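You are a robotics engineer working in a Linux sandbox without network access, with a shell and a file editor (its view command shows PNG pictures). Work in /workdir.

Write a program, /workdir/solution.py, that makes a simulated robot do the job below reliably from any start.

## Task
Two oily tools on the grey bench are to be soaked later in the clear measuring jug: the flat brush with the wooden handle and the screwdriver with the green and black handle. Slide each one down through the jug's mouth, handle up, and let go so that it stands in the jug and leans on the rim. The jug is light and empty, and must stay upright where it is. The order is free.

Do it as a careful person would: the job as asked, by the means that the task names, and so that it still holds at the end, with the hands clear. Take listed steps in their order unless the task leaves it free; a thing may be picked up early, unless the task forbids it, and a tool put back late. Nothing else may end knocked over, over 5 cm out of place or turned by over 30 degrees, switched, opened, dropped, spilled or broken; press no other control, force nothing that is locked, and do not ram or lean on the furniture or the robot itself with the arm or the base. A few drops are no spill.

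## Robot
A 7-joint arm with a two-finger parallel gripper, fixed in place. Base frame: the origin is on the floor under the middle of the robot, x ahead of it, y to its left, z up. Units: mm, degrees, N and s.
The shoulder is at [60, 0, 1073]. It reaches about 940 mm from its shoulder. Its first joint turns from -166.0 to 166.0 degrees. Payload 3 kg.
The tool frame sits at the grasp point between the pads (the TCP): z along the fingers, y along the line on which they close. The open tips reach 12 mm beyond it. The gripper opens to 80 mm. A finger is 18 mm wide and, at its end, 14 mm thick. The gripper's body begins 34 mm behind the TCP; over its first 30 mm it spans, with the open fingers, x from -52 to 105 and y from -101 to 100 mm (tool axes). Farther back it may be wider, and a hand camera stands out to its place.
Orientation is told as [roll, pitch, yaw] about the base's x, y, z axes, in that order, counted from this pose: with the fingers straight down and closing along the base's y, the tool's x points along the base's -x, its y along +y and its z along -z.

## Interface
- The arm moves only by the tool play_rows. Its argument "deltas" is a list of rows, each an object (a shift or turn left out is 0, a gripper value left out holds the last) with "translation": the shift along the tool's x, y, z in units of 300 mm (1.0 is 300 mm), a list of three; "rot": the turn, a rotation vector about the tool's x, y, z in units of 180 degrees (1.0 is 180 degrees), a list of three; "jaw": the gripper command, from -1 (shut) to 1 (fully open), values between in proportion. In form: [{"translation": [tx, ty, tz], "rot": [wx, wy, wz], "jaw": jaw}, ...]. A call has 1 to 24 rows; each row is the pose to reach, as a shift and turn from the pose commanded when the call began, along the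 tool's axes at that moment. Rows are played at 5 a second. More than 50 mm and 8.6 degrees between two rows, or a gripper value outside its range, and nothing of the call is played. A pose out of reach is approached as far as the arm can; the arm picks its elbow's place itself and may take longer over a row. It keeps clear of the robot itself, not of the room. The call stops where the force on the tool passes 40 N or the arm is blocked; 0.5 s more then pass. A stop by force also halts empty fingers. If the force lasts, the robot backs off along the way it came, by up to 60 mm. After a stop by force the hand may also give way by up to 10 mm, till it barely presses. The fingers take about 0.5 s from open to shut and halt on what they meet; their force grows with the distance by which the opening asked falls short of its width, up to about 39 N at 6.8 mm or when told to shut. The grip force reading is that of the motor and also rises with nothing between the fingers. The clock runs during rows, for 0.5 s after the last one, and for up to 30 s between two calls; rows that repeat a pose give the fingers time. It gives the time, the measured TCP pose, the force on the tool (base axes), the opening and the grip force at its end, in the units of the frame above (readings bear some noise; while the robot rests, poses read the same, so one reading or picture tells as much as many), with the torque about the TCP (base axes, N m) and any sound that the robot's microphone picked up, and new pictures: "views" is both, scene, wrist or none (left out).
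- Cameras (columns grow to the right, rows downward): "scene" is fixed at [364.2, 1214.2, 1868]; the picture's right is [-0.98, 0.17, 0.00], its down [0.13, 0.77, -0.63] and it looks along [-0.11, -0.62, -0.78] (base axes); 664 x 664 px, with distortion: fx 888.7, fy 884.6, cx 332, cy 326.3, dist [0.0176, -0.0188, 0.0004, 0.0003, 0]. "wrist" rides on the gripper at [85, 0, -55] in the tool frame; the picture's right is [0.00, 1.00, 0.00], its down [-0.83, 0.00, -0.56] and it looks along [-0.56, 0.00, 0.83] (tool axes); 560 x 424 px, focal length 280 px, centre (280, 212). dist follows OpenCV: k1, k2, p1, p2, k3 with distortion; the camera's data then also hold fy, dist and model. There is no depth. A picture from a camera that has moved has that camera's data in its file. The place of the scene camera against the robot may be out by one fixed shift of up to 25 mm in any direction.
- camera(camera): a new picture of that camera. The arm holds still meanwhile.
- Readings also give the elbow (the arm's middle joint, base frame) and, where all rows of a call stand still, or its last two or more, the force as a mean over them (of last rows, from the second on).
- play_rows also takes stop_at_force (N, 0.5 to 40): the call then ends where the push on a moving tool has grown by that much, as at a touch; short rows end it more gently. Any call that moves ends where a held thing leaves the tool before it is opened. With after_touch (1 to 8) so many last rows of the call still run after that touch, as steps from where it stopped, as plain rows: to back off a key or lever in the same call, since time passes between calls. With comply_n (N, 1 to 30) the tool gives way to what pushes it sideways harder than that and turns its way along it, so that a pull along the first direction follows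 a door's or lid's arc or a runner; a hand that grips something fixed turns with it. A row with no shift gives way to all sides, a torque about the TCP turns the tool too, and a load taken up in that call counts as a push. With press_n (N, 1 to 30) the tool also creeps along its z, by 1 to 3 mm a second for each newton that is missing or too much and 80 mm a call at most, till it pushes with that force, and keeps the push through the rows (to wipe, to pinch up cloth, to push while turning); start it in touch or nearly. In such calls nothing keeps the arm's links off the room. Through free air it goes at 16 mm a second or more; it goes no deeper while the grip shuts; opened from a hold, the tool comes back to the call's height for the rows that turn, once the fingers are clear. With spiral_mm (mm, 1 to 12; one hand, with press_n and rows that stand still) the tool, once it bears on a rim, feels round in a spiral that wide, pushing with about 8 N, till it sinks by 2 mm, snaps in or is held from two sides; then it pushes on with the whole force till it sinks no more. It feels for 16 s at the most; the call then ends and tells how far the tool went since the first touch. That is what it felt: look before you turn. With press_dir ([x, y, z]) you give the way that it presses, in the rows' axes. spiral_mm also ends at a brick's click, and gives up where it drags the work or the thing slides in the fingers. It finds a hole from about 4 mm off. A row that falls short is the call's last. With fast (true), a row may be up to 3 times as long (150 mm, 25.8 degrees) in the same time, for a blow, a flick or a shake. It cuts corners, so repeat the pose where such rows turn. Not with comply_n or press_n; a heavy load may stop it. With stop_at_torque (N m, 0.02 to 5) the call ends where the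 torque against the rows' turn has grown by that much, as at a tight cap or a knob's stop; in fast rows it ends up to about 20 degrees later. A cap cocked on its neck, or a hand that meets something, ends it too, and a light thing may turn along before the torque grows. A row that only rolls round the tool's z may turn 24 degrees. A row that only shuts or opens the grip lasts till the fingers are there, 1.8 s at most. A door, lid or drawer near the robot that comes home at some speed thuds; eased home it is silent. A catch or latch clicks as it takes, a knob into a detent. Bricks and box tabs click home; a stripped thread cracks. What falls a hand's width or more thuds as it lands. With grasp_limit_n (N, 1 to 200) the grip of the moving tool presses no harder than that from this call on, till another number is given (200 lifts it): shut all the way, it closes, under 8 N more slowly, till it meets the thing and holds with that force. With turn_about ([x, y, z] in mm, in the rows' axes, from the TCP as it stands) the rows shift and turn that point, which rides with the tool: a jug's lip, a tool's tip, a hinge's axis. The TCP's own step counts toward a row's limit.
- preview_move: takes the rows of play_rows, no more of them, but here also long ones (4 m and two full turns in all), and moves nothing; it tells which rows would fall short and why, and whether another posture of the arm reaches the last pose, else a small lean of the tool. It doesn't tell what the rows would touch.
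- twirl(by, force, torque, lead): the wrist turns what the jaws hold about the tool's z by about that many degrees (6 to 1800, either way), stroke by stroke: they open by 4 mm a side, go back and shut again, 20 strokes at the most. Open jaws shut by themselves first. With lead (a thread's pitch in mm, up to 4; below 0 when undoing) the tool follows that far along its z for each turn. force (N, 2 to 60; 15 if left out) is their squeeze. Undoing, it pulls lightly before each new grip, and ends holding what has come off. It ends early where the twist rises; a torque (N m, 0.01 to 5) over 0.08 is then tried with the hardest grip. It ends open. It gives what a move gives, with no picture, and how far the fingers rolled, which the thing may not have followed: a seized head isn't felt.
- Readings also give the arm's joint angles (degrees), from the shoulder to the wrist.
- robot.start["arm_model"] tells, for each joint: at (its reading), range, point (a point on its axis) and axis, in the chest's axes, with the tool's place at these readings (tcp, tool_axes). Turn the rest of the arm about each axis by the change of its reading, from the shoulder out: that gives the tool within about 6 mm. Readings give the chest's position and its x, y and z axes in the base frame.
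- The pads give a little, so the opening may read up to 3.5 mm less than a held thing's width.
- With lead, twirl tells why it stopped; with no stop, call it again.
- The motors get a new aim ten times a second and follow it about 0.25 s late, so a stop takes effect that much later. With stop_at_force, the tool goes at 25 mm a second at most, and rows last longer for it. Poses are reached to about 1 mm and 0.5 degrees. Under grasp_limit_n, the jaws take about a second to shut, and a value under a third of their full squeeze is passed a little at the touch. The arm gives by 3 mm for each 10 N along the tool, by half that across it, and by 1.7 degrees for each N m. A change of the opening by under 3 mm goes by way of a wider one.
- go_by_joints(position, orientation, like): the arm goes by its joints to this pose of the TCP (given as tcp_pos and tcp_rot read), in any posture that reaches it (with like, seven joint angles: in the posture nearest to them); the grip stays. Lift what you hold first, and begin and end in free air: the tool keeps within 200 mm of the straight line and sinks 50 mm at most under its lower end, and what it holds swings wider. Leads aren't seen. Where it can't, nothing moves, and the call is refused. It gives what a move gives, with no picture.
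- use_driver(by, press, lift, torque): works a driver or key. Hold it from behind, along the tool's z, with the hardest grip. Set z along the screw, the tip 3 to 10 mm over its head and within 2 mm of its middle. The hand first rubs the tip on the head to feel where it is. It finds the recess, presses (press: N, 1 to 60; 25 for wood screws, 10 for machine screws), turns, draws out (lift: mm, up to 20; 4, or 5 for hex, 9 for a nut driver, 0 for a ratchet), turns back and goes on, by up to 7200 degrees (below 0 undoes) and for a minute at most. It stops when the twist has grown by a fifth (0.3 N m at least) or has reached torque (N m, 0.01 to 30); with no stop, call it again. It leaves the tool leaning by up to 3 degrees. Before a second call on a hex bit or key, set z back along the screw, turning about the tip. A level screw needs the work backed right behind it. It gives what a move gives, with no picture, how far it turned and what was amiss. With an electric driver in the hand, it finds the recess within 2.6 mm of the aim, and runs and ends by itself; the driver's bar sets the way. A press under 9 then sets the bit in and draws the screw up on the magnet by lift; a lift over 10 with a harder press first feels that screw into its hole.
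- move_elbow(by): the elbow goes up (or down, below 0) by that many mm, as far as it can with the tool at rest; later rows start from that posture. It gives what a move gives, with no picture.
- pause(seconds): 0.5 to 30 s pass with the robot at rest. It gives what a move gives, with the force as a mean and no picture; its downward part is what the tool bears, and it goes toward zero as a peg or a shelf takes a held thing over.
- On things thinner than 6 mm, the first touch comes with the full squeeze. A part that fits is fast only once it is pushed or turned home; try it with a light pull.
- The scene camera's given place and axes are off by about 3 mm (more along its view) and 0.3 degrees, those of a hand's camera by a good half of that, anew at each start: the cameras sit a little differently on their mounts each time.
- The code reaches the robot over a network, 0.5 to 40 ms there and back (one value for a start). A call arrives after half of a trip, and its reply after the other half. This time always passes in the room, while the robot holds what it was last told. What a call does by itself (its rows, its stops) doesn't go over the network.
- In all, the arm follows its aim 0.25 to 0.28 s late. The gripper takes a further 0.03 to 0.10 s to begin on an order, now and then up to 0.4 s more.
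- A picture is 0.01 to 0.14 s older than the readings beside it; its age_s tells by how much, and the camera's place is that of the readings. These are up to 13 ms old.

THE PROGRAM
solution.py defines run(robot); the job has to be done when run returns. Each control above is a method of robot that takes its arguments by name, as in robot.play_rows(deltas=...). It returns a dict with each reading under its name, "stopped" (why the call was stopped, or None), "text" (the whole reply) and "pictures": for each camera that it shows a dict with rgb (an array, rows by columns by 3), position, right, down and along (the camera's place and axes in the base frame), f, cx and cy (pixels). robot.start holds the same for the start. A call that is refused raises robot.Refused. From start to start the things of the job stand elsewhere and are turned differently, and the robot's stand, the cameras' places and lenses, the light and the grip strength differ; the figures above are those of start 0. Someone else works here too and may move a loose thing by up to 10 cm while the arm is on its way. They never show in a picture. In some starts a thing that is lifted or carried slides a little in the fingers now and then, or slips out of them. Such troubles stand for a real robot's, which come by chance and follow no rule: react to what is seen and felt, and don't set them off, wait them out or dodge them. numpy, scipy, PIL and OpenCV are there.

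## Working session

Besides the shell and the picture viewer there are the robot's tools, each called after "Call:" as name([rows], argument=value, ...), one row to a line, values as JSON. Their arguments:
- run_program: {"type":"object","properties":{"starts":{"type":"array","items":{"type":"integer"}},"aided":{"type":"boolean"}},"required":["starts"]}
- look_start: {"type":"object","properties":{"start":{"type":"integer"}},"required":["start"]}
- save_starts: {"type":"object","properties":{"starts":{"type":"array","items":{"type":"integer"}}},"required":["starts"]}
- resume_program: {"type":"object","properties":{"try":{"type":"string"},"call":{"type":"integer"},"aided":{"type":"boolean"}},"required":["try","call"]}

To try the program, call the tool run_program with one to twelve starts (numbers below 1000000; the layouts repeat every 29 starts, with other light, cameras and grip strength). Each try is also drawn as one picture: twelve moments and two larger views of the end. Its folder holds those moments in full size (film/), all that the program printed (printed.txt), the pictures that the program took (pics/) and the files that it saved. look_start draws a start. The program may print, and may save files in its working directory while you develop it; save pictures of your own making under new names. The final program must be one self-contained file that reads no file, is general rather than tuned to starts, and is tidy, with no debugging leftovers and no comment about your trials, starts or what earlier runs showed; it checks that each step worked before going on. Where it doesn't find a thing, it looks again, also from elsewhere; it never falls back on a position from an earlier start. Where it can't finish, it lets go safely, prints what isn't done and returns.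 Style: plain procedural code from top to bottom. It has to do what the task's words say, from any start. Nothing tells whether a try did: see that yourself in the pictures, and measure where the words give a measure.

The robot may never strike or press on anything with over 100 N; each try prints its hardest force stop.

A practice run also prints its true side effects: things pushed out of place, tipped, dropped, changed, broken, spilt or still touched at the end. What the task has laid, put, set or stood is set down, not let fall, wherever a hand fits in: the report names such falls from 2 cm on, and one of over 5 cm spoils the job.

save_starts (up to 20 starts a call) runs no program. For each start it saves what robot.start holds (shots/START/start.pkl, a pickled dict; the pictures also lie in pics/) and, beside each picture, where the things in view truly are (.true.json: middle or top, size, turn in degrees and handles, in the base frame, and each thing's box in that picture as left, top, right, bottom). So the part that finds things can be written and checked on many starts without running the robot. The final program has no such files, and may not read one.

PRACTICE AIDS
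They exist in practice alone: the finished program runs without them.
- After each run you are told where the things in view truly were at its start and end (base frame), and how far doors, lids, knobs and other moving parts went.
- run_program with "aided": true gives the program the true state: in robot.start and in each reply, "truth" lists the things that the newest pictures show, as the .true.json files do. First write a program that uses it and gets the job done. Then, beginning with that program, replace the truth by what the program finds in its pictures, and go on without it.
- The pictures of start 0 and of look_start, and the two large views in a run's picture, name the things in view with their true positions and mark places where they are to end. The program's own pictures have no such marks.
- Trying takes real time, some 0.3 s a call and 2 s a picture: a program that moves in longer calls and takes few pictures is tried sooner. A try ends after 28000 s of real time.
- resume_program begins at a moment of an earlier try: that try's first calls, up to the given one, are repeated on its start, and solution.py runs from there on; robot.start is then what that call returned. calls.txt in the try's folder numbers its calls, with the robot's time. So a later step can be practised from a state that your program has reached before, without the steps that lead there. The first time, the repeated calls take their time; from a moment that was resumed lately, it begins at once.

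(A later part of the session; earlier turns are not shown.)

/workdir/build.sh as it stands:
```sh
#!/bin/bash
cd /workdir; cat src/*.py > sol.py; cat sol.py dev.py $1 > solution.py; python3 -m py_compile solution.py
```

```bash
cd /workdir && cat src/35_map* src/40_move* src/50_plan*
```

```text
# ---------------------------------------------------------------- the lie of the bench

def surface_points(views):
    """Points in space at which the first picture's fine detail shows in the other pictures too."""
    first = views[0]
    rows, columns = np.indices(first["grey"].shape)
    rays = (first["along"] + ((columns + 0.5 - first["cx"]) / first["f"])[..., None] * first["right"]
            + ((rows + 0.5 - first["cy"]) / first["f"])[..., None] * first["down"])
    corners = rays[[130, 130, 290, 290], [170, 390, 390, 170]]
    details = [np.dstack([cv2.GaussianBlur(view["grey"], (0, 0), 0.8) - cv2.GaussianBlur(view["grey"], (0, 0), 2.5),
                          view["open"]]) for view in views]
    own = details[0][..., 0]
    heights = BENCH + np.arange(-24.0, 180, 3)
    misfits = []
    for height in heights:
        square = first["position"] + corners * (height - first["position"][2]) / corners[:, 2:]
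        apart, strength, count = 0, 0, 0
        for view, detail in zip(views[1:], details[1:]):
            warp = cv2.getPerspectiveTransform(*(project(v, square).astype(np.float32) for v in (view, first)))
            other, valid = cv2.split(cv2.warpPerspective(detail, warp, own.shape[::-1]))
            apart, strength = apart + valid * (own - other) ** 2, strength + valid * (own ** 2 + other ** 2)
            count = count + valid
        misfit = (cv2.blur(apart, (7, 7)) + 2e-5) / (cv2.blur(strength, (7, 7)) + 2e-5)
        misfits.append(np.where(count > 1.9, misfit, 1))
    misfits = np.array(misfits)
    best, least = misfits.argmin(0), misfits.min(0)
    rival = np.where(np.abs(np.arange(len(heights))[:, None, None] - best) > 5, misfits, 1).min(0)
    sure = ((least < 0.3) & (rival > 1.6 * least + 0.15) & (best > 1) & (best < len(heights) - 2)
            & (first["open"] > 0) & (rays[..., 2] < -0.45 * length_of(rays)))
    return first["position"] + rays[sure] * (heights[best[sure]] - first["position"][2])[:, None] / rays[sure][:, 2:]


def highest_per_cell(points, cell=5.0):
    points = points[np.argsort(-points[:, 2])]
    return points[np.unique(np.round(points[:, :2] / cell) @ [1, 4096], return_index=True)[1]]


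def without_specks(points):
    points = highest_per_cell(points)
    return points[cKDTree(points).query(points, k=[8])[0][:, 0] < 12]


def add_to_map(job, views, middle):
    """Note what stands on the bench, and where the bench is, as far as two pictures agree on it."""
    clouds = [surface_points(views[k:] + views[:k]) for k in range(len(views))]
    agreed = []
    for k, cloud in enumerate(clouds):
        others = cKDTree(np.vstack(clouds[:k] + clouds[k + 1:]))
        agreed.append(cloud[others.query(cloud, k=[12], distance_upper_bound=5)[0][:, 0] < 5])
    points = without_specks(np.vstack(agreed))
    points = points[(length_of(points[:, :2] - middle[:2]) < 420) & (length_of(points[:, :2]) > STAND_RADIUS)]
    older = job["clutter"][length_of(job["clutter"][:, :2] - middle[:2]) > 150]
    job["clutter"] = np.vstack([older, points[points[:, 2] > BENCH + 13]])
    job["bench"] = np.vstack([job["bench"], points[np.abs(points[:, 2] - BENCH) < 7]])


def unmap_known_things(job):
    """Take the tools and the jug out of the map, since they are known by their poses."""
    points = job["clutter"]
    keep = np.ones(len(points), bool)
    for tool in TOOLS:
        if tool["name"] in job["lying"]:
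            level = points * [1, 1, 0] + (BENCH + tool["lying"]) * Z
            keep &= distance_to_tool(tool, job["lying"][tool["name"]], level) > 16
        if tool["name"] in job["standing"]:
            keep &= distance_to_tool(tool, job["standing"][tool["name"]], points) > 20
    if job["jug"] is not None:
        keep &= length_of(points[:, :2] - place_of(job["jug"])[:2]) > RIM_RADIUS + 12
        keep &= cKDTree(moved(job["jug"], JUG_OUTLINE)[:, :2]).query(points[:, :2])[0] > 12
    job["clutter"] = points[keep]


def obstacles(job, but=None):
    """Everything known to stand around, but for one tool, as a search tree of points down to the bench."""
    tops = [without_specks(job["clutter"]), job["arm"]["points"][0] + 110 * direction(np.arange(0, 360, 6.0))]
    if job["jug"] is not None:
        tops.append(moved(job["jug"], JUG_OUTLINE))
    for tool in TOOLS:
        for poses in (job["lying"], job["standing"]):
            if tool is not but and tool["name"] in poses:
                tops.append(moved(poses[tool["name"]], tool_points(tool, 4, 24)))
    columns = (highest_per_cell(np.vstack(tops))[:, None] - np.arange(0, 350, 6.0)[:, None] * Z).reshape(-1, 3)
    return cKDTree(columns[columns[:, 2] > BENCH])


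def room_for(tree, poses, points, most=30.0):
    """For each pose, the least distance from the points that ride on it to an obstacle."""
    return np.minimum(tree.query(moved(poses, points), distance_upper_bound=most)[0].min(-1), most)


def hand_room(tree, hands, opening, most=30.0):
    """For each pose of the hand, the room to spare around its fingers and its body."""
    above_bench = moved(hands, PALM)[..., 2].min(-1) - BENCH
    palm = np.minimum(room_for(tree, hands, PALM, most + 7), above_bench) - 7
    return np.minimum(palm, room_for(tree, hands, finger_points(opening), most + 3) - 3)


def arm_room(tree, arm, joints, most=30.0):
    """For each posture, the room to spare around the forearm and the wrist."""
    _, points, axes = forward(arm, joints)
    elbow, wrist, bulge = points[:, 3], points[:, 5], 45 * axes[:, 5]
    middles = [wrist + share * (elbow - wrist) for share in np.linspace(0.2, 1, 9)]
    middles += [wrist + share * (elbow - wrist) + side * bulge for share in (0, 0.15, 0.3) for side in (-1, 1)]
    middles = np.stack(middles + [points[:, 6]], axis=1)
    distance = np.minimum(tree.query(middles, distance_upper_bound=most + 75)[0], middles[..., 2] - BENCH)
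    return np.minimum(distance.min(1) - 75, most)


def inside_bench(job, points):
    """How far points lie inside the part of the bench that has been seen."""
    ways = direction(np.arange(0, 360, 10.0))
    return (np.percentile(job["bench"] @ ways.T, 99.5, axis=0) - points @ ways.T).min(-1)


# ---------------------------------------------------------------- moving

def note(job, reply):
    """Keep the readings of a reply, and notice if the held tool has gone."""
    roll, pitch, yaw = reply["tcp_rot"]
    job["hand"] = shift(reply["tcp_pos"]) @ turn(Z, yaw) @ turn(Y, pitch) @ turn(X, roll) @ FINGERS_DOWN
    job["joints"], job["opening"] = np.array(reply["joint angles"]), reply["width"]
    tool = job["holding"]
    if tool and (job["opening"] < 3 or "left" in (reply["stopped"] or "")):
        job["holding"], job["last seen"][tool["name"]] = None, balance_point(tool, job["hand"] @ job["held"])
        raise Trouble(f"the {tool['name']} slipped out of the fingers")
    return reply


def set_jaws(job, opening):
    note(job, job["robot"].play_rows(deltas=[{"jaw": float(np.clip(opening / 40 - 1, -1, 1))}] * 3))


def rows_to(job, goal, stride):
    offset, twist = place_of(np.linalg.inv(job["hand"]) @ goal), turn_between(job["hand"], goal)
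    count = int(np.clip(np.ceil(max(length_of(offset) / stride, length_of(twist) / 5)), 1, 22))
    return [{"translation": (offset * share / 300).tolist(), "rot": (twist * share / 180).tolist()}
            for share in np.minimum(np.arange(1, count + 3) / count, 1)]


def slide(job, goal, stride=25.0, touch=None):
    """Move in a straight line, with touch until the push has grown by that much; tells whether it arrived."""
    guard = {"stop_at_force": touch} if touch else {}
    for tolerance in (2.5, 5.0):
        if note(job, job["robot"].play_rows(deltas=rows_to(job, goal, stride), **guard))["stopped"]:
            break
        if length_of(place_of(goal) - place_of(job["hand"])) < tolerance:
            return True
    return False


def slide_to(job, goal, stride=25.0, touch=None):
    if not slide(job, goal, stride, touch):
        raise Trouble("the hand did not get to where it should")


def rise(job, height, stride=25.0):
    slide(job, shift(height * Z) @ job["hand"], stride)


def hop(job, joints, splits=2):
    goal = forward(job["arm"], joints)[0][0]
    angles = Rotation.from_matrix((goal @ FINGERS_DOWN)[:3, :3]).as_euler("xyz", degrees=True)
    try:
        reply = job["robot"].go_by_joints(position=place_of(goal).tolist(), orientation=angles.tolist(),
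                                          like=joints.tolist())
    except job["robot"].Refused:
        if not splits:
            raise Trouble("the arm found no way to its goal") from None
        hop(job, (job["joints"] + joints) / 2, splits - 1)
        hop(job, joints, splits - 1)
        return
    if note(job, reply)["stopped"]:
        raise Trouble("the arm was stopped on its way")


def room_on_way(job, tree, postures):
    """The least room of the arm, the hand and its load, also above a safe height over the bench."""
    hands = forward(job["arm"], postures)[0]
    points = np.vstack([PALM, finger_points(job["opening"])])
    if job["holding"]:
        points = np.vstack([points, moved(job["held"], tool_points(job["holding"]))])
    return min(moved(hands, points)[..., 2].min() - BENCH - 50, room_for(tree, hands, points, 60).min(),
               arm_room(tree, job["arm"], postures, 60).min() + 20)


def travel(job, joints):
    """Go to a posture by way of the joints, first up and last down as far as the things on the way ask for."""
    arm, tree = job["arm"], obstacles(job)
    goal = forward(arm, joints)[0][0]
    heights = np.arange(0, 300, 40.0)
    starts, ends = (postures[np.cumprod(reached | (heights == 0)) > 0] for postures, reached in (
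        inverse(arm, shift(heights[:, None] * Z) @ pose, posture)
        for pose, posture in ((job["hand"], job["joints"]), (goal, joints))))
    for up, down in sorted(np.ndindex(len(starts), len(ends)), key=lambda pair: sum(pair) + max(pair)):
        span = np.abs(ends[down] - starts[up]).max()
        if room_on_way(job, tree, np.linspace(starts[up], ends[down], int(span / 5) + 3)) > 40:
            break
    else:
        raise Trouble("there is no clear way for the arm")
    if up:
        slide(job, forward(arm, starts[up])[0][0])
    for posture in np.linspace(starts[up], ends[down], int(span / 100) + 2)[1:]:
        hop(job, posture)
    if down:
        slide_to(job, goal)


# ---------------------------------------------------------------- looking

def wrist_view(job):
    picture = job["robot"].camera(camera="wrist")["pictures"]["wrist"]
    position = picture["position"] + job["hand"][:3, :3] @ job["mount error"]
    return prepare({**picture, "position": position}, job["hand"], job["opening"])


def scene_view(job):
    return prepare(job["robot"].camera(camera="scene")["pictures"]["scene"])


def without_load(job, view):
    """The view with the held tool blanked out."""
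    rings = section_rings(job["holding"]["sections"] + [0, 4, 4, 0])
    for k in range(len(rings) - 1):
        paint_hull(view["open"], project(view, moved(job["hand"] @ job["held"], rings[k:k + 2].reshape(-1, 3))), 0)
    return view


def survey(job, spot):
    """Pictures of a spot on the bench from above; those taken with an empty hand also go into the map."""
    arm, target, tool = job["arm"], np.append(spot[:2], BENCH), job["holding"]
    outwards = direction(heading_of(target - arm["points"][0]))
    sideways = np.cross(Z, outwards)
    steps = [55 * sideways - 35 * outwards, -85 * outwards, -55 * sideways - 35 * outwards]
    lean, spin, aside = combinations((-12, 0, 12, 24, 36, 48), range(0, 360, 30), (-125, 125) if tool else (0,))
    eyes = shift(target) @ turn(-sideways, lean) @ turn(Z, spin) @ shift(410 * Z + aside[:, None] * X) @ turn(X, 170)
    hands = eyes @ np.linalg.inv(job["eye"])
    joints, ease = postures_for(arm, hands)
    for step in steps:
        ease = np.minimum(ease, follow(arm, joints, hands, shift(step) @ hands, 1)[1])
    cost = 2 * np.abs(lean) + 0.3 * length_of(joints - job["joints"]) - 2 * np.minimum(ease, 25)
    cost[(ease < 4) | (hand_room(obstacles(job), hands, 80, 60) < 50)] = np.inf
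    if np.isinf(cost.min()):
        raise Trouble("the hand camera cannot be brought over that spot")
    if tool:
        cost -= np.minimum(inside_bench(job, balance_point(tool, hands @ job["held"])), 120) / 2
    elif job["opening"] < 75:
        set_jaws(job, 80)
    best = cost.argmin()
    travel(job, joints[best])
    first, views = job["hand"], []
    for step in [0 * Z] + ([steps[1] * 0.6] if tool else steps):
        slide(job, shift(step) @ first)
        views.append(without_load(job, wrist_view(job)) if tool else wrist_view(job))
    if not tool:
        add_to_map(job, views, target)
        unmap_known_things(job)
    return views


# ---------------------------------------------------------------- planning

def width_at(tool, along):
    """The widest part of a tool between pads that are centred at this distance from the handle's end."""
    return 2 * np.max([section_at(tool, along + step)[..., 1] for step in (-10, 0, 10)], axis=0)


def grip_poses(tool, along, side, tilt, roll):
    """Poses of the hand in a lying tool's frame, with the open finger tips just above the bench.

    With side 0 the camera is towards the tool's tip. Tilt leans the hand over the handle's end.
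    """
    turned = turn(X, roll) @ turn(Y, -tilt) @ turn(Z, side) @ turn(X, 180)
    reach = (width_at(tool, along) + FINGER_PLAY) / 2 + 14
    depth = np.abs(turned[:, 2, 0]) * 9 + np.abs(turned[:, 2, 1]) * reach - turned[:, 2, 2] * 12
    pose = lying_pose(tool, 0, 0, 0)
    on_axis = moved(pose, along[:, None] * X)
    height = np.maximum(0, BENCH + depth + 1.5 - on_axis[:, 2])[:, None]
    return np.linalg.inv(pose) @ shift(on_axis + height * (Z - np.tan(np.radians(roll))[:, None] * Y)) @ turned


def touch_poses(tool, along, skew, tilt):
    """Poses of the shut hand in a lying tool's frame, with the edge of the finger tips on the tool's top."""
    top = along[:, None] * X + section_at(tool, along)[:, 2:] * Z
    return shift(top) @ turn(Z, skew) @ turn(Y, -tilt) @ turn(X, 180) @ shift([9, 0, -10.5])


def placements(job, tool):
    """Ways of sliding a tool into the jug: its last pose, the offset from which it comes, and the merit."""
    jug = job["jug"]
    others = [moved(job["standing"][other["name"]], tool_points(other, 6, 8))
              for other in TOOLS if other["name"] in job["standing"]]
    heading, spin, tip_at, aside, inwards = combinations(
        range(0, 360, 15), (0, 25, 155, 180, 205, 335) if tool["flat"] else range(0, 360, 36),
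        range(-36, 13 if tool["flat"] else -8, 6), (-14, -7, 0, 7, 14) if others else (0,), (0, 15, 30))
    poses = leaning_pose(tool, jug, heading, tip_at, aside, spin, RIM_GAP)
    upwards = -poses[:, :3, 0]
    ways = upwards * (JUG_HEIGHT / upwards[:, 2:]) - inwards[:, None] * direction(heading)
    points = tool_points(tool)
    doubt = np.interp(points[:, 0], (0, 80, tool["length"]), (2, 4, 10))
    shares = (None, 0, 0.15, 0.3, 0.45, 0.6, 0.75, 0.9, 1.1, 1.3)
    rooms = np.full((len(shares), len(poses)), 1.4)
    for room, share in zip(rooms, shares):
        k = np.flatnonzero(rooms.min(0) > 0.2)
        on_way = poses[k] if share is None else shift(LAST_STRETCH * upwards[k] + share * ways[k]) @ poses[k]
        room[k] = np.minimum.reduce([room[k], (room_in_jug(jug, moved(on_way, points)) / doubt).min(1)]
                                    + [distance_to_tool(tool, on_way, other).min(1) / 7 for other in others])
    at_spout = rim_radius(heading - heading_of(jug[:3, 0])) - RIM_RADIUS
    twist = np.abs(np.sin(np.radians(spin))) * tool["flat"]
    merit = (5 * rooms.min(0) + 5 * rooms.mean(0) + 0.25 * np.degrees(np.arccos(upwards[:, 2]))
             - 0.08 * np.abs(aside) - 0.01 * inwards - 0.15 * at_spout - 2 * twist)
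    order = [k for k in np.argsort(-merit) if rooms[:, k].min() > 0.2]
    counts, chosen = {}, []
    for k in order:
        tips = counts.setdefault((heading[k], spin[k]), set())
        if len(tips) < 2 and tip_at[k] not in tips:
            tips.add(tip_at[k])
            chosen.append(k)
    return poses[chosen], ways[chosen], merit[chosen]


def plan_insertion(job, tree, tool, held, options, sloth=0.0):
    """The best of the placements for a tool that is held so, or None; sloth is the cost of a degree of travel."""
    arm, (poses, ways, merit) = job["arm"], options
    if not len(poses):
        return None
    last = poses @ np.linalg.inv(held)
    near = shift(-LAST_STRETCH * poses[:, :3, 0]) @ last
    above, away = shift(1.4 * ways) @ near, last @ shift(-50 * Z)
    joints, ease = postures_for(arm, last)
    k = np.flatnonzero(ease > 5)
    opening = width_at(tool, tool["hold_at"]) + FINGER_PLAY
    room = np.minimum(hand_room(tree, last[k], opening, 12), arm_room(tree, arm, joints[k])) if len(k) else ease[k]
    k, room = k[room > 0], room[room > 0]
    if not len(k):
        return None
    for hands in (near, shift(0.25 * ways) @ near, between(last, away, 0.5), away):
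        room = np.minimum(room, hand_room(tree, hands[k], opening, 12))
    start, ease_above = follow(arm, joints[k], last[k], above[k])
    ease = np.minimum.reduce([ease[k], ease_above, follow(arm, joints[k], last[k], away[k], 1)[1]])
    score = merit[k] + 0.7 * np.minimum(room, 10) + 0.3 * np.minimum(ease, 22) - 10 * last[k, 2, 2]
    score[(room < 0) | (ease < 5)] = -np.inf
    best = np.argmax(score - sloth * length_of(start - job["joints"]))
    if np.isinf(score[best]):
        return None
    return {"pose": poses[k[best]], "way": ways[k[best]], "joints": start[best], "score": score[best],
            "room": room[best], "ease": ease[best], "merit": merit[k[best]]}


def useful_grips(job, tool):
    """The grips at the handle's end from which a tool can go into the jug, and their merits."""
    tree, options = obstacles(job, but=tool), placements(job, tool)
    side, tilt = np.array([(0, 40), (0, 30), (0, 20), (0, 10), (0, 0), (180, 10), (180, 0)], float).T
    grips, merits = [], []
    for k, grip in enumerate(grip_poses(tool, tool["hold_at"] + 0 * tilt, side, tilt, 0 * tilt)):
        plan = plan_insertion(job, tree, tool, np.linalg.inv(grip), options)
        if plan:
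            grips += [grip, shift(-6 * X) @ grip]
            merits += [plan["score"] - side[k] / 45 - extra for extra in (0, 2)]
    if not grips:
        raise Trouble(f"there is no way to slide the {tool['name']} into the jug")
    return np.array(grips), np.array(merits)


def rate_grips(job, tree, hands, opening, least_ease=6.0):
    """How well the hand can come straight down to these poses, and the postures above them."""
    arm = job["arm"]
    score, above = np.full(len(hands), -np.inf), np.zeros((len(hands), 7))
    joints, ease = postures_for(arm, hands)
    k = np.flatnonzero(ease > least_ease)
    if len(k):
        room = np.minimum(hand_room(tree, hands[k], opening, 12), arm_room(tree, arm, joints[k]))
        above[k], ease_above = follow(arm, joints[k], hands[k], shift(HIGH_HOVER * Z) @ hands[k], 2)
        ease = np.minimum(ease[k], ease_above)
        score[k] = np.where((room > 0) & (ease > least_ease), 0.7 * room + 0.3 * np.minimum(ease, 22), -np.inf)
    return score, above


def better_places(job, tree, tool, grips, merits, swings):
    """Poses to which a lying tool could be drawn over the bench, the most promising first."""
    pose = job["lying"][tool["name"]]
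    distance, heading, swing = combinations((45, 85, 130), range(0, 360, 30), swings)
    middles = balance_point(tool, pose) + distance[:, None] * direction(heading)
    goals = lying_pose(tool, middles[:, 0], middles[:, 1], heading_of(pose[:3, 0]) + swing)
    points = tool_points(tool)
    room = np.array([room_for(tree, between(pose, goals, share), points) for share in (0, 0.2, 0.4, 0.6, 0.8, 1)])
    support = inside_bench(job, moved(goals, [(tool["balance"] + step) * X for step in (-45, 45)])).min(1)
    k = np.flatnonzero((room.min(0) > min(8, room[0, 0] - 1)) & (support > 20))
    from_robot = length_of(balance_point(tool, goals[k])[:, :2] - job["arm"]["points"][0, :2])
    promise = room[-1, k] / 10 - np.abs(from_robot - 550) / 20 - 20
    for best in np.argsort(-merits)[:4] if len(k) else []:
        opening = width_at(tool, tool["hold_at"]) + FINGER_PLAY + 8
        promise = np.maximum(promise, merits[best] + rate_grips(job, tree, goals[k] @ grips[best], opening)[0])
    promise += np.minimum(support[k], EDGE_MARGIN + 20) / 8 - distance[k] / 40 - np.abs(swing[k]) / 40
    order = np.argsort(-promise)[:80]
    return goals[k[order]], promise[order]


def best_drag(job, tree, pose, holds, opening, cost, places):
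    """The best of these holds on a lying tool, and the best of the places to which the hand can go with it."""
    arm, (goals, promise) = job["arm"], places
    score, above = rate_grips(job, tree, pose @ holds, opening, 2)
    k = np.argmax(score - cost)
    if np.isfinite(score[k]) and len(goals):
        hand, ends = pose @ holds[k], goals @ holds[k]
        fine = follow(arm, inverse(arm, hand[None], above[k])[0], hand, ends, 4)[1] > 1
        for share in (0.25, 0.5, 0.75, 1):
            fine &= hand_room(tree, between(hand, ends, share), opening, 3) > 0
        if fine.any():
            return [{"score": score[k] - cost[k] + promise[fine.argmax()], "grip": holds[k], "joints": above[k],
                     "goal": goals[fine.argmax()]}]
    return []


def plan_drag(job, tool, grips, merits):
    """A grip anywhere on a lying tool, and a place to draw it to where its handle's end can be gripped."""
    tree, pose, plans = obstacles(job, but=tool), job["lying"][tool["name"]], []
    places = better_places(job, tree, tool, grips, merits, range(-90, 91, 30))
    for along in np.arange(14, tool["length"] - 12, 14.0):
        width = width_at(tool, along)
        thick = section_at(tool, along)[2] > 11
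        side, tilt, roll = combinations((0, 180), range(-45, 46, 15), (-20, -12, 0, 12, 20) if thick else (0,))
        taper = width - 2 * section_at(tool, along + np.array([-10, 10]))[:, 1].min()
        cost = np.abs(roll) / 8 + np.abs(tilt) / 30 + abs(along - tool["balance"]) / 40 + taper / 4 + 3 * (width < 12)
        holds = grip_poses(tool, along + 0 * tilt, side, tilt, roll)
        plans += best_drag(job, tree, pose, holds, width + FINGER_PLAY, cost, places)
    return max(plans, key=lambda plan: plan["score"], default=None)


def plan_stroke(job, tool, grips, merits):
    """For a tool that the fingers cannot get around: where to press on it, and a place to stroke it to."""
    tree, pose, plans = obstacles(job, but=tool), job["lying"][tool["name"]], []
    places = better_places(job, tree, tool, grips, merits, (0,))
    for along in np.arange(20, tool["length"] - 12, 15.0):
        if section_at(tool, along)[1] > 10:
            skew, tilt = combinations(range(0, 360, 15), (15, 30, 45))
            cost = tilt / 30 + abs(along - tool["balance"]) / 40
            plans += best_drag(job, tree, pose, touch_poses(tool, along + 0 * tilt, skew, tilt), 0, cost, places)
    return max(plans, key=lambda plan: plan["score"], default=None)
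```

```bash
cd /workdir && cat src/60_steps* dev.py x_stroke.py rep.py
```

```text
# ---------------------------------------------------------------- the steps of the job

def unvisited_spot(job, visited):
    """A spot well inside the bench that is not near any of those that have been looked at, or None."""
    distance, heading = combinations((420, 600, 780), range(-90, 91, 15))
    spots = distance[:, None] * direction(heading) + BENCH * Z
    if not len(job["bench"]):
        return None if visited else spots[np.argmin(np.abs(heading))]
    spots = spots[inside_bench(job, spots) > 120]
    apart = np.min([length_of((spots - spot)[:, :2]) for spot in visited] + [np.full(len(spots), 999)], axis=0)
    return spots[apart.argmax()] if (apart > 200).any() else None


def look_for(job, name, find, guess):
    """Survey where a thing was last seen, then where the scene camera shows it, then the rest of the bench.

    A find counts once it was made from nearly straight above. Gives the pose and the pictures.
    """
    spot, visited = job["last seen"].get(name), []
    for _ in range(10):
        if spot is None:
            spot = guess(scene_view(job))
            if spot is None or any(length_of((spot - other)[:2]) < 60 for other in visited):
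                spot = unvisited_spot(job, visited)
            if spot is None:
                break
        visited.append(spot)
        views = survey(job, spot)
        pose, spot = find(views, spot)
        if spot is not None:
            job["last seen"][name] = spot
            if length_of((spot - visited[-1])[:2]) < 130:
                return pose, views
    raise Trouble(f"the {name} was not found")


def spot_jug(views, middle=SCENE_MIDDLE, reach=800):
    """The jug's pose and its place, or None for both if it does not show clearly."""
    from_scene = len(views) == 1
    jug, clarity = find_jug(views, middle, reach, 30 * from_scene)
    return (jug, place_of(jug)) if clarity > (0.26 if from_scene else 0.15) else (None, None)


def spot_tool(views, tool, middle=SCENE_MIDDLE, reach=900):
    """A lying tool's pose and its place, or None for both if it does not show clearly."""
    pose, match = find_lying(views, tool, middle, reach)
    return (pose, balance_point(tool, pose)) if match > 0.45 else (None, None)


def locate_jug(job):
    jug, views = look_for(job, "jug", lambda views, spot: spot_jug(views, spot, 330),
                          lambda view: spot_jug([view])[1])
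    if job["holding"]:
        offset = place_of(jug) - place_of(job["jug"])
        job["standing"] = {name: shift(offset) @ pose for name, pose in job["standing"].items()}
        if length_of(offset) < 10:
            jug = shift(offset) @ job["jug"]
    job["jug"] = jug
    unmap_known_things(job)
    return views


def jug_has_stayed(job):
    """Whether the scene camera shows the jug where it showed it before; None if the jug is hidden from it."""
    before, now = job["jug in scene"], spot_jug([scene_view(job)], place_of(job["jug"]), 150)[1]
    if now is None:
        return None
    job["jug in scene"] = now
    return before is not None and length_of((now - before)[:2]) < 8


def locate_tool(job, tool):
    job["lying"][tool["name"]], _ = look_for(job, tool["name"], lambda views, spot: spot_tool(views, tool, spot, 350),
                                             lambda view: spot_tool([view], tool)[1])
    unmap_known_things(job)


def come_over(job, tool, grip, joints, opening):
    """Bring the hand close over a lying tool and look again; gives the hand's pose for the grip."""
    pose = job["lying"][tool["name"]]
    travel(job, joints)
    set_jaws(job, opening)
    slide_to(job, shift(LOW_HOVER * Z) @ pose @ grip, touch=8)
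    seen, match = fit_lying([wrist_view(job)], tool, pose)
    if match < 0.45 or gap_between(tool, seen, pose) > 12:
        raise Trouble(f"the {tool['name']} no longer lies where it lay")
    return seen @ grip


def take_hold(job, tool, grip, joints):
    """Come down on a lying tool and shut the fingers on it."""
    name, along = tool["name"], grip[0, 3]
    width = width_at(tool, along)
    hand = come_over(job, tool, grip, joints, width + FINGER_PLAY)
    slide(job, hand, 5, touch=4)
    if job["hand"][2, 3] > hand[2, 3] + 3:
        raise Trouble(f"the fingers did not get down around the {name}")
    set_jaws(job, 0)
    if not 2 * section_at(tool, along + np.array([-8, 8]))[:, 2].min() - 4 < job["opening"] < width + 5:
        set_jaws(job, width + FINGER_PLAY)
        raise Trouble(f"the fingers did not get hold of the {name}")
    del job["lying"][name]
    job["holding"], job["held"], job["gripped at"] = tool, np.linalg.inv(grip), (job["hand"], job["joints"])


def open_fingers(job):
    job["holding"] = None
    set_jaws(job, job["opening"] + FINGER_PLAY - 2)


def drag(job, tool, plan):
    take_hold(job, tool, plan["grip"], plan["joints"])
    job["last seen"][tool["name"]] = balance_point(tool, plan["goal"])
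    rise(job, 3)
    slide(job, shift(3 * Z) @ plan["goal"] @ plan["grip"], 8, touch=10)
    slide(job, shift(-3 * Z) @ job["hand"], 1.5, touch=3)
    open_fingers(job)
    rise(job, HIGH_HOVER)


def stroke(job, tool, plan):
    """Press lightly on a lying tool with the finger tips and draw it along."""
    hand = come_over(job, tool, plan["grip"], plan["joints"], 0)
    slide(job, shift(5 * Z) @ hand, 5, touch=4)
    slide(job, shift(-5 * Z) @ hand, 1, touch=2)
    if abs(job["hand"][2, 3] - hand[2, 3]) > 5:
        raise Trouble(f"the finger tips did not meet the {tool['name']}")
    way = place_of(plan["goal"]) - place_of(job["lying"].pop(tool["name"]))
    job["last seen"][tool["name"]] = balance_point(tool, plan["goal"])
    note(job, job["robot"].play_rows(deltas=rows_to(job, shift(way) @ job["hand"], 6), press_n=4,
                                     press_dir=(-job["hand"][2, :3]).tolist()))
    rise(job, HIGH_HOVER)


def pick_up(job, tool):
    """Lift a tool by its handle's end; from an awkward place or the bench's edge, draw it to a better one first."""
    for drags in range(6):
        locate_tool(job, tool)
        pose = job["lying"][tool["name"]]
        grips, merits = useful_grips(job, tool)
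        opening = width_at(tool, tool["hold_at"]) + FINGER_PLAY
        score, above = rate_grips(job, obstacles(job, but=tool), pose @ grips, opening)
        best = np.argmax(score + merits)
        possible = np.isfinite(score[best])
        good = merits[best] > merits.max() - 6 and inside_bench(job, balance_point(tool, pose)) > EDGE_MARGIN
        plan = None if possible and (good or drags > 1) else plan_drag(job, tool, grips, merits)
        if plan:
            drag(job, tool, plan)
        elif possible:
            take_hold(job, tool, grips[best], above[best])
            job["held as seen"], job["match"] = find_held(wrist_view(job), tool, job["hand"], job["held"])
            if job["match"] < 0.5 or gap_between(tool, job["held as seen"], job["held"]) > 20:
                open_fingers(job)
                raise Trouble(f"the {tool['name']} is not held by its handle's end")
            rise(job, HIGH_HOVER, 10)
            return
        else:
            plan = plan_stroke(job, tool, grips, merits)
            if plan is None:
                break
            stroke(job, tool, plan)
    raise Trouble(f"the handle of the {tool['name']} cannot be reached")


def check_hold(job):
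    """See how the tool sits in the fingers now, compared with the last look; gives how far its ends have moved."""
    tool, before, view = job["holding"], job["held as seen"], wrist_view(job)
    seen, match = fit_held(view, tool, job["hand"], before)
    if match < job["match"] - 0.15:
        seen, match = max((seen, match + 0.1), find_held(view, tool, job["hand"], before), key=lambda fit: fit[1])
    if match < 0.55:
        raise Trouble(f"the {tool['name']} does not show in the fingers as it should")
    gap = gap_between(tool, seen, before)
    if gap > 5.5:
        job["held"], job["held as seen"] = seen @ np.linalg.inv(before) @ job["held"], seen
    return gap


def bring_over_jug(job, tool):
    """Carry the held tool to where its way into the jug begins; gives the plan for that way."""
    check_hold(job)
    for _ in range(3):
        plan = plan_insertion(job, obstacles(job), tool, job["held"], placements(job, tool), 0.015)
        if plan is None:
            break
        travel(job, plan["joints"])
        if check_hold(job) < 15:
            return plan
    raise Trouble(f"the {tool['name']} cannot go into the jug as it is held")


def lower_into_jug(job, tool, plan, just_surveyed):
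    """Slide the held tool down through the mouth till it touches the floor; backs out and says so if it cannot."""
    near = shift(-LAST_STRETCH * plan["pose"][:3, 0]) @ plan["pose"]
    trail = []
    for share in (1.4, 1.0, 0.5, 0.0):
        trail.append(job["hand"])
        hand = shift(share * plan["way"]) @ near @ np.linalg.inv(job["held"])
        if not slide(job, hand, 10, touch=3 if share < 1.4 else None):
            break
        if share >= 1 and jug_has_stayed(job) not in ((True, None) if just_surveyed else (True,)):
            break
        if 0 < share < 1.4 and check_hold(job) > 25:
            break
    else:
        trail.append(job["hand"])
        slide(job, plan["pose"] @ shift(8 * X) @ np.linalg.inv(job["held"]), 1.0, touch=2)
        if abs(tip_of(tool, job["hand"] @ job["held"])[2] - tip_of(tool, plan["pose"])[2]) < 10:
            return True
    for hand in trail[:0:-1]:
        slide(job, hand, 10)
    return False


def stand_in_jug(job, tool):
    """Carry the held tool to the jug, slide it in and let go."""
    for attempt in range(4):
        if attempt:
            locate_jug(job)
        if lower_into_jug(job, tool, bring_over_jug(job, tool), just_surveyed=attempt > 0):
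            job["standing"][tool["name"]] = job["hand"] @ job["held"]
            open_fingers(job)
            slide(job, job["hand"] @ shift(-50 * Z), 6)
            rise(job, 70)
            return
    raise Trouble(f"the {tool['name']} did not go into the jug")


def review_jug(job):
    """Look at the jug and note which tools stand in it; gives those that do not."""
    views = locate_jug(job)
    job["standing"] = {}
    for tool in TOOLS:
        pose, match = find_standing(views, tool, job["jug"])
        tip = tip_of(tool, pose) - place_of(job["jug"])
        if match > 0.4 and length_of(tip[:2]) < INSIDE_AT_RIM and tip[2] < 30 and -pose[2, 0] > 0.7:
            job["standing"][tool["name"]] = pose
            job["lying"].pop(tool["name"], None)
    unmap_known_things(job)
    return [tool for tool in TOOLS if tool["name"] not in job["standing"]]


def let_go_safely(job):
    """Lay a tool that is still held back where it came from, and raise the hand."""
    if job["holding"]:
        hand, joints = job["gripped at"]
        if length_of(place_of(hand) - place_of(job["hand"])) > 10:
            travel(job, follow(job["arm"], joints, hand[None], (shift(HIGH_HOVER * Z) @ hand)[None])[0][0])
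            slide(job, hand, 5, touch=8)
        if length_of(place_of(hand) - place_of(job["hand"])) > 15:
            raise Trouble(f"the {job['holding']['name']} could not be laid back")
        open_fingers(job)
    if job["hand"][2, 3] < BENCH + HIGH_HOVER:
        rise(job, HIGH_HOVER)


def begin(robot):
    job = {"robot": robot, "arm": read_arm(robot.start), "clutter": np.zeros((0, 3)), "bench": np.zeros((0, 3)),
           "jug": None, "lying": {}, "standing": {}, "holding": None}
    note(job, robot.start)
    wrist, scene = (prepare(robot.start["pictures"][camera]) for camera in ("wrist", "scene"))
    eye = shift(wrist["position"])
    eye[:3, :3] = Rotation.from_matrix(np.column_stack([wrist["right"], wrist["down"], wrist["along"]])).as_matrix()
    job["eye"], job["mount error"] = np.linalg.inv(job["hand"]) @ eye, mount_error(wrist, job["hand"], job["opening"])
    job["last seen"] = {tool["name"]: spot_tool([scene], tool)[1] for tool in TOOLS}
    job["last seen"]["jug"] = job["jug in scene"] = spot_jug([scene])[1]
    return job


def run(robot):
    job = begin(robot)
    waiting, tries = list(TOOLS), {tool["name"]: 0 for tool in TOOLS}
    for _ in range(16):
        try:
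            let_go_safely(job)
            waiting = review_jug(job)
            if not waiting:
                print("Both tools stand in the jug.")
                return
            tool = min(waiting, key=lambda tool: tries[tool["name"]] // 5)
            if tries[tool["name"]] >= 8:
                break
            tries[tool["name"]] += 1
            pick_up(job, tool)
            stand_in_jug(job, tool)
        except Trouble as trouble:
            print(f"Trouble: {trouble}.")
    try:
        let_go_safely(job)
    except Trouble as trouble:
        print(f"Trouble: {trouble}.")
    print("Not seen standing in the jug: the " + " and the ".join(tool["name"] for tool in waiting) + ".")


# ================= development wrapper =================
import pickle as _pk, time as _tm, traceback as _tb
_L=open('dev.txt','w'); _D={'views':[], 'truth':None,'t':0,'jobs':[]}
_N={'screwdriver':'cross screwdriver','brush':'chip brush'}
def _log(*a): print('%5.1f'%_D['t'],*a,file=_L,flush=True)
def _r(v,n=0): return np.round(v,n).tolist() if n else np.round(v).astype(int).tolist()
def _ends(tool):
    t=(_D['truth'] or {}).get(_N[tool['name']])
    if not t: return None
    c=np.array(t['centre']); d=c-np.array(t['handles'][0]); d/=length_of(d)
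    if t['tilt']==0: d=direction(t['yaw'])
    return c,d
def _err(tool,pose):
    e=_ends(tool)
    if e is None or pose is None: return ''
    c,d=e; m=moved(pose,[tool['length']/2*X])[0]
    return 'err mid %s dir %s'%(_r(pose[:3,:3].T@(m-c),1),_r(np.degrees(pose[:3,:3].T@(-d))[1:],1))
class _Robot:
    def __init__(s,r): s._r=r; s.start=r.start; s.Refused=r.Refused; s._see(r.start); s.n=0
    def _see(s,x):
        if x.get('truth'):
            new={t['name']:t for t in x['truth']}
            for k in ('cross screwdriver','chip brush','measuring jug'):
                o=_D.setdefault('last',{}).get(k)
                if k in new:
                    if k=='measuring jug' and o and (length_of(np.array(o['centre'])-new[k]['centre'])>1.5 or o['tilt']!=new[k]['tilt']): _log('   JUG MOVED',o['centre'],new[k]['centre'],o['yaw'],new[k]['yaw'],new[k]['tilt'])
                    _D['last'][k]=new[k]
            _D['truth']=new
        _D['t']=x.get('time',_D['t'])
    def __getattr__(s,name):
        def call(**k):
            try: x=getattr(s._r,name)(**k)
            except s.Refused as e: _log('   REFUSED',name,str(e)[:150]); raise
            s._see(x); s.n+=1
            if x.get('stopped'): _log('   stop',s.n,name,x['stopped'][:110],x.get('force'))
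            if name=='go_by_joints' and np.abs(np.array(k['like'])-x['joint angles']).max()>12: _log('   posture off',_r(k['like']),_r(x['joint angles']))
            return x
        return call
def _wrap(name,after=None,before=None):
    if name not in globals(): return
    f=globals()[name]
    def g(*a,**k):
        if before: before(*a,**k)
        t=_tm.process_time(); r=f(*a,**k)
        if after: after(r,_tm.process_time()-t,*a,**k)
        return r
    globals()[name]=g
def _keep(r,t,job):
    _D['views'].append(dict(pic={k:r[k] for k in ('rgb','position','right','down','along','f','cx','cy')},hand=job['hand'],opening=job['opening'],truth=_D['truth'],t=_D['t'],holding=job['holding'] and job['holding']['name'],held=job.get('held'),jug=job['jug']))
_wrap('wrist_view',_keep)
_wrap('scene_view',lambda r,t,job:_D.setdefault('scenes',[]).append(dict(pic={k:v for k,v in r.items() if k not in ('grey','green','wood','open')},t=_D['t'],truth=_D['truth'],joints=job['joints'],jug=job['jug'])))
_wrap('mount_error',lambda r,*a:_log(' mount',_r(r,1)))
def _jug(r,t,views,*a):
    j=(_D['truth'] or {}).get('measuring jug'); e=''
    if j: e='err %s %d'%(_r((place_of(r[0])-np.array(j['centre'])+14.5*direction(j['yaw']))[:2],1),(heading_of(r[0][:3,0])-j['yaw']+180)%360-180)
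    _log(' jug v%d n%d %.2f'%(len(_D['views']),len(views),r[1]),_r(place_of(r[0])[:2]),_r(heading_of(r[0][:3,0])),e)
_wrap('find_jug',_jug)
_wrap('find_lying',lambda r,t,v,tool,*a:_log(' lying',tool['name'],'%.2f'%r[1],None if r[0] is None else (_r(place_of(r[0])[:2]),_r(heading_of(r[0][:3,0]))),_err(tool,r[0])))
_wrap('fit_lying',lambda r,t,v,tool,p:len(v)==1 and 'dist' not in v[0] and _log(' hover v%d'%len(_D['views']),'%.2f'%r[1],'gap %.1f'%gap_between(tool,r[0],p),_err(tool,r[0])))
for _n in ('fit_held','find_held'): _wrap(_n,lambda r,t,v,tool,h,p,_n=_n:_log(' '+_n+' v%d'%len(_D['views']),'%.2f'%r[1],'gap %.1f'%gap_between(tool,r[0],p),'tilt %.1f'%np.degrees(np.arcsin(r[0][2,0])),_r(place_of(np.linalg.inv(r[0])),1),_err(tool,h@r[0])))
def _st(r,t,v,tool,jug):
    if r[1]>0.2:
        tip=tip_of(tool,r[0])-place_of(jug); _log(' standing',tool['name'],'%.2f'%r[1],'tip',_r(tip),'lean %.0f to %.0f'%(np.degrees(np.arccos(-r[0][2,0])),heading_of(-r[0][:3,0])),_err(tool,r[0]),'rim %.1f'%distance_to_tool(tool,r[0],moved(jug,JUG_OUTLINE[:120]*[.96,.96,1])).min())
_wrap('find_standing',_st)
def _pi(r,t,job,tree,tool,held,o,sloth=0):
    if sloth:
        _log(' plan',len(o[0]),r and ('tip',_r(tip_of(tool,r['pose'])-place_of(job['jug'])),'lean %.0f to %.0f'%(np.degrees(np.arccos(-r['pose'][2,0])),heading_of(-r['pose'][:3,0])),'hand tilt %.0f'%np.degrees(np.arccos(-(r['pose']@np.linalg.inv(held))[2,2])),*['%s %.1f'%(k,r[k]) for k in ('score','merit','room','ease') if k in r]),'t%.1f'%t)
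_wrap('plan_insertion',_pi)
def _snap(job): _D['jobs'].append({k:(dict(v) if isinstance(v,dict) else v) for k,v in job.items() if k!='robot'})
_wrap('useful_grips',lambda r,t,job,tool:(_snap(job),_log(' grips',_r(r[1][::2],1),'edge %.0f'%inside_bench(job,balance_point(tool,job['lying'][tool['name']])),'t%.1f'%t)))
for _n in ('drag','stroke'): _wrap('plan_'+_n,lambda r,t,job,tool,*a,_n=_n:_log(' '+_n.upper(),r and (_r(place_of(r['goal'])[:2]),_r(heading_of(r['goal'][:3,0])),'%.1f'%r['score']),'t%.1f'%t))
_wrap('take_hold',lambda r,t,job,*a:_log(' holding w',job['opening']),lambda job,tool,grip,*a:_log('take',tool['name'],_r(place_of(grip),1),'z',_r(grip[:3,2],2),'D' if grip[0,0]>0 else 'U'))
_wrap('survey',lambda r,t,job,spot:_log('survey',_r(spot[:2]),'v%d'%len(_D['views']),'t%.1f'%t))
_wrap('open_fingers',None,lambda job:_log('open; tip',_r(tip_of(job['holding'],job['hand']@job['held'])-place_of(job['jug']),1)))
def _sl(r,t,job,goal,*a,**k):
    e=length_of(place_of(goal)-place_of(job['hand']))
    if e>3.5: _log('   slide short %.1f'%e,_r(job['joints']))
_wrap('slide',_sl)
_print=print
def print(*a,**k):
    if not k: _log('PRINT',*a)
    _print(*a,**k)
_run=run
def run(robot):
    t=_tm.process_time()
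    try: (globals().get('experiment') or _run)(_Robot(robot))
    except Exception: _log(_tb.format_exc()); raise
    finally:
        _log('cpu %.0f'%(_tm.process_time()-t)); _pk.dump({'views':_D['views'],'jobs':_D['jobs'],'scenes':_D.get('scenes',[])},open('dev.pkl','wb'))
def experiment(robot):
    job=begin(robot); review_jug(job); pick_up(job,BRUSH); let_go_safely(job)
import sys,glob,re
# compact report of a batch: rep.py 013
for f in sorted(glob.glob('runs/%s_start*/dev.txt'%sys.argv[1]),key=lambda f:int(re.findall(r'start(\d+)',f)[0])):
    L=open(f).read().splitlines(); ev=[]
    for l in L:
        t=l[:5].strip(); b=l[6:].strip()
        if b.startswith('PRINT'): ev.append('[%s %s]'%(t.split('.')[0],b[6:].replace('Trouble: ','').replace('the ','')[:42]))
        elif b.startswith('DRAG'): ev.append('drag' if 'None' not in b else 'nodrag')
        elif b.startswith('STROKE'): ev.append('stroke' if 'None' not in b else 'nostroke')
        elif b.startswith('take'): m=re.findall(r'take (\w+) \[([-\d.]+),.*z \[([-\d.]+), ([-\d.]+)',b)[0]; ev.append('%s@%.0f/%s'%(m[0][:2],float(m[1]),m[2]))
        elif b.startswith('JUG MOVED'): n=list(map(float,re.findall(r'-?[\d.]+',b))); ev.append('JUG%+.0f,%+.0f'%(n[3]-n[0],n[4]-n[1])+(' TILT%d'%n[8] if n[8] else ''))
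        elif b.startswith('plan'): m=re.findall(r"lean (\d+) to (-?\d+)', 'hand tilt (\d+)",b); ev.append('P%s>%s/h%s'%m[0] if m else 'NOPLAN')
        elif b.startswith('jug') and ' n1 ' in b and not b.startswith('jug v0'): ev.append('s'+b.split()[3][1:])
        elif b.startswith('jug') and ' n2 ' in b: ev.append('L'+b.split()[3][1:])
        elif b.startswith('REFUSED'): ev.append('REF')
        elif b.startswith('stop') and 'as much as was asked' not in b and 'left the tool' not in b: ev.append('STOP(%s)'%b[10:70])
        elif 'Traceback' in l: ev.append('CRASH '+L[-3][:150])
    st=[re.findall(r'standing (\w\w).* ([\d.]+) tip (.*) lean (\d+) to (-?\d+).*rim (.*)',l) for l in L[-4:]]
    print(re.findall(r'start(\d+)',f)[0]+':',' '.join(ev),*['%s %s %s>%s r%s'%(s[0][0],s[0][2].replace(' ',''),s[0][3],s[0][4],s[0][5]) for s in st if s])
```

```bash
cd /workdir && ./build.sh && wc -l sol.py && tail -3 solution.py
```

```text
1316 sol.py
    except Exception: _log(_tb.format_exc()); raise
    finally:
        _log('cpu %.0f'%(_tm.process_time()-t)); _pk.dump({'views':_D['views'],'jobs':_D['jobs'],'scenes':_D.get('scenes',[])},open('dev.pkl','wb'))
```

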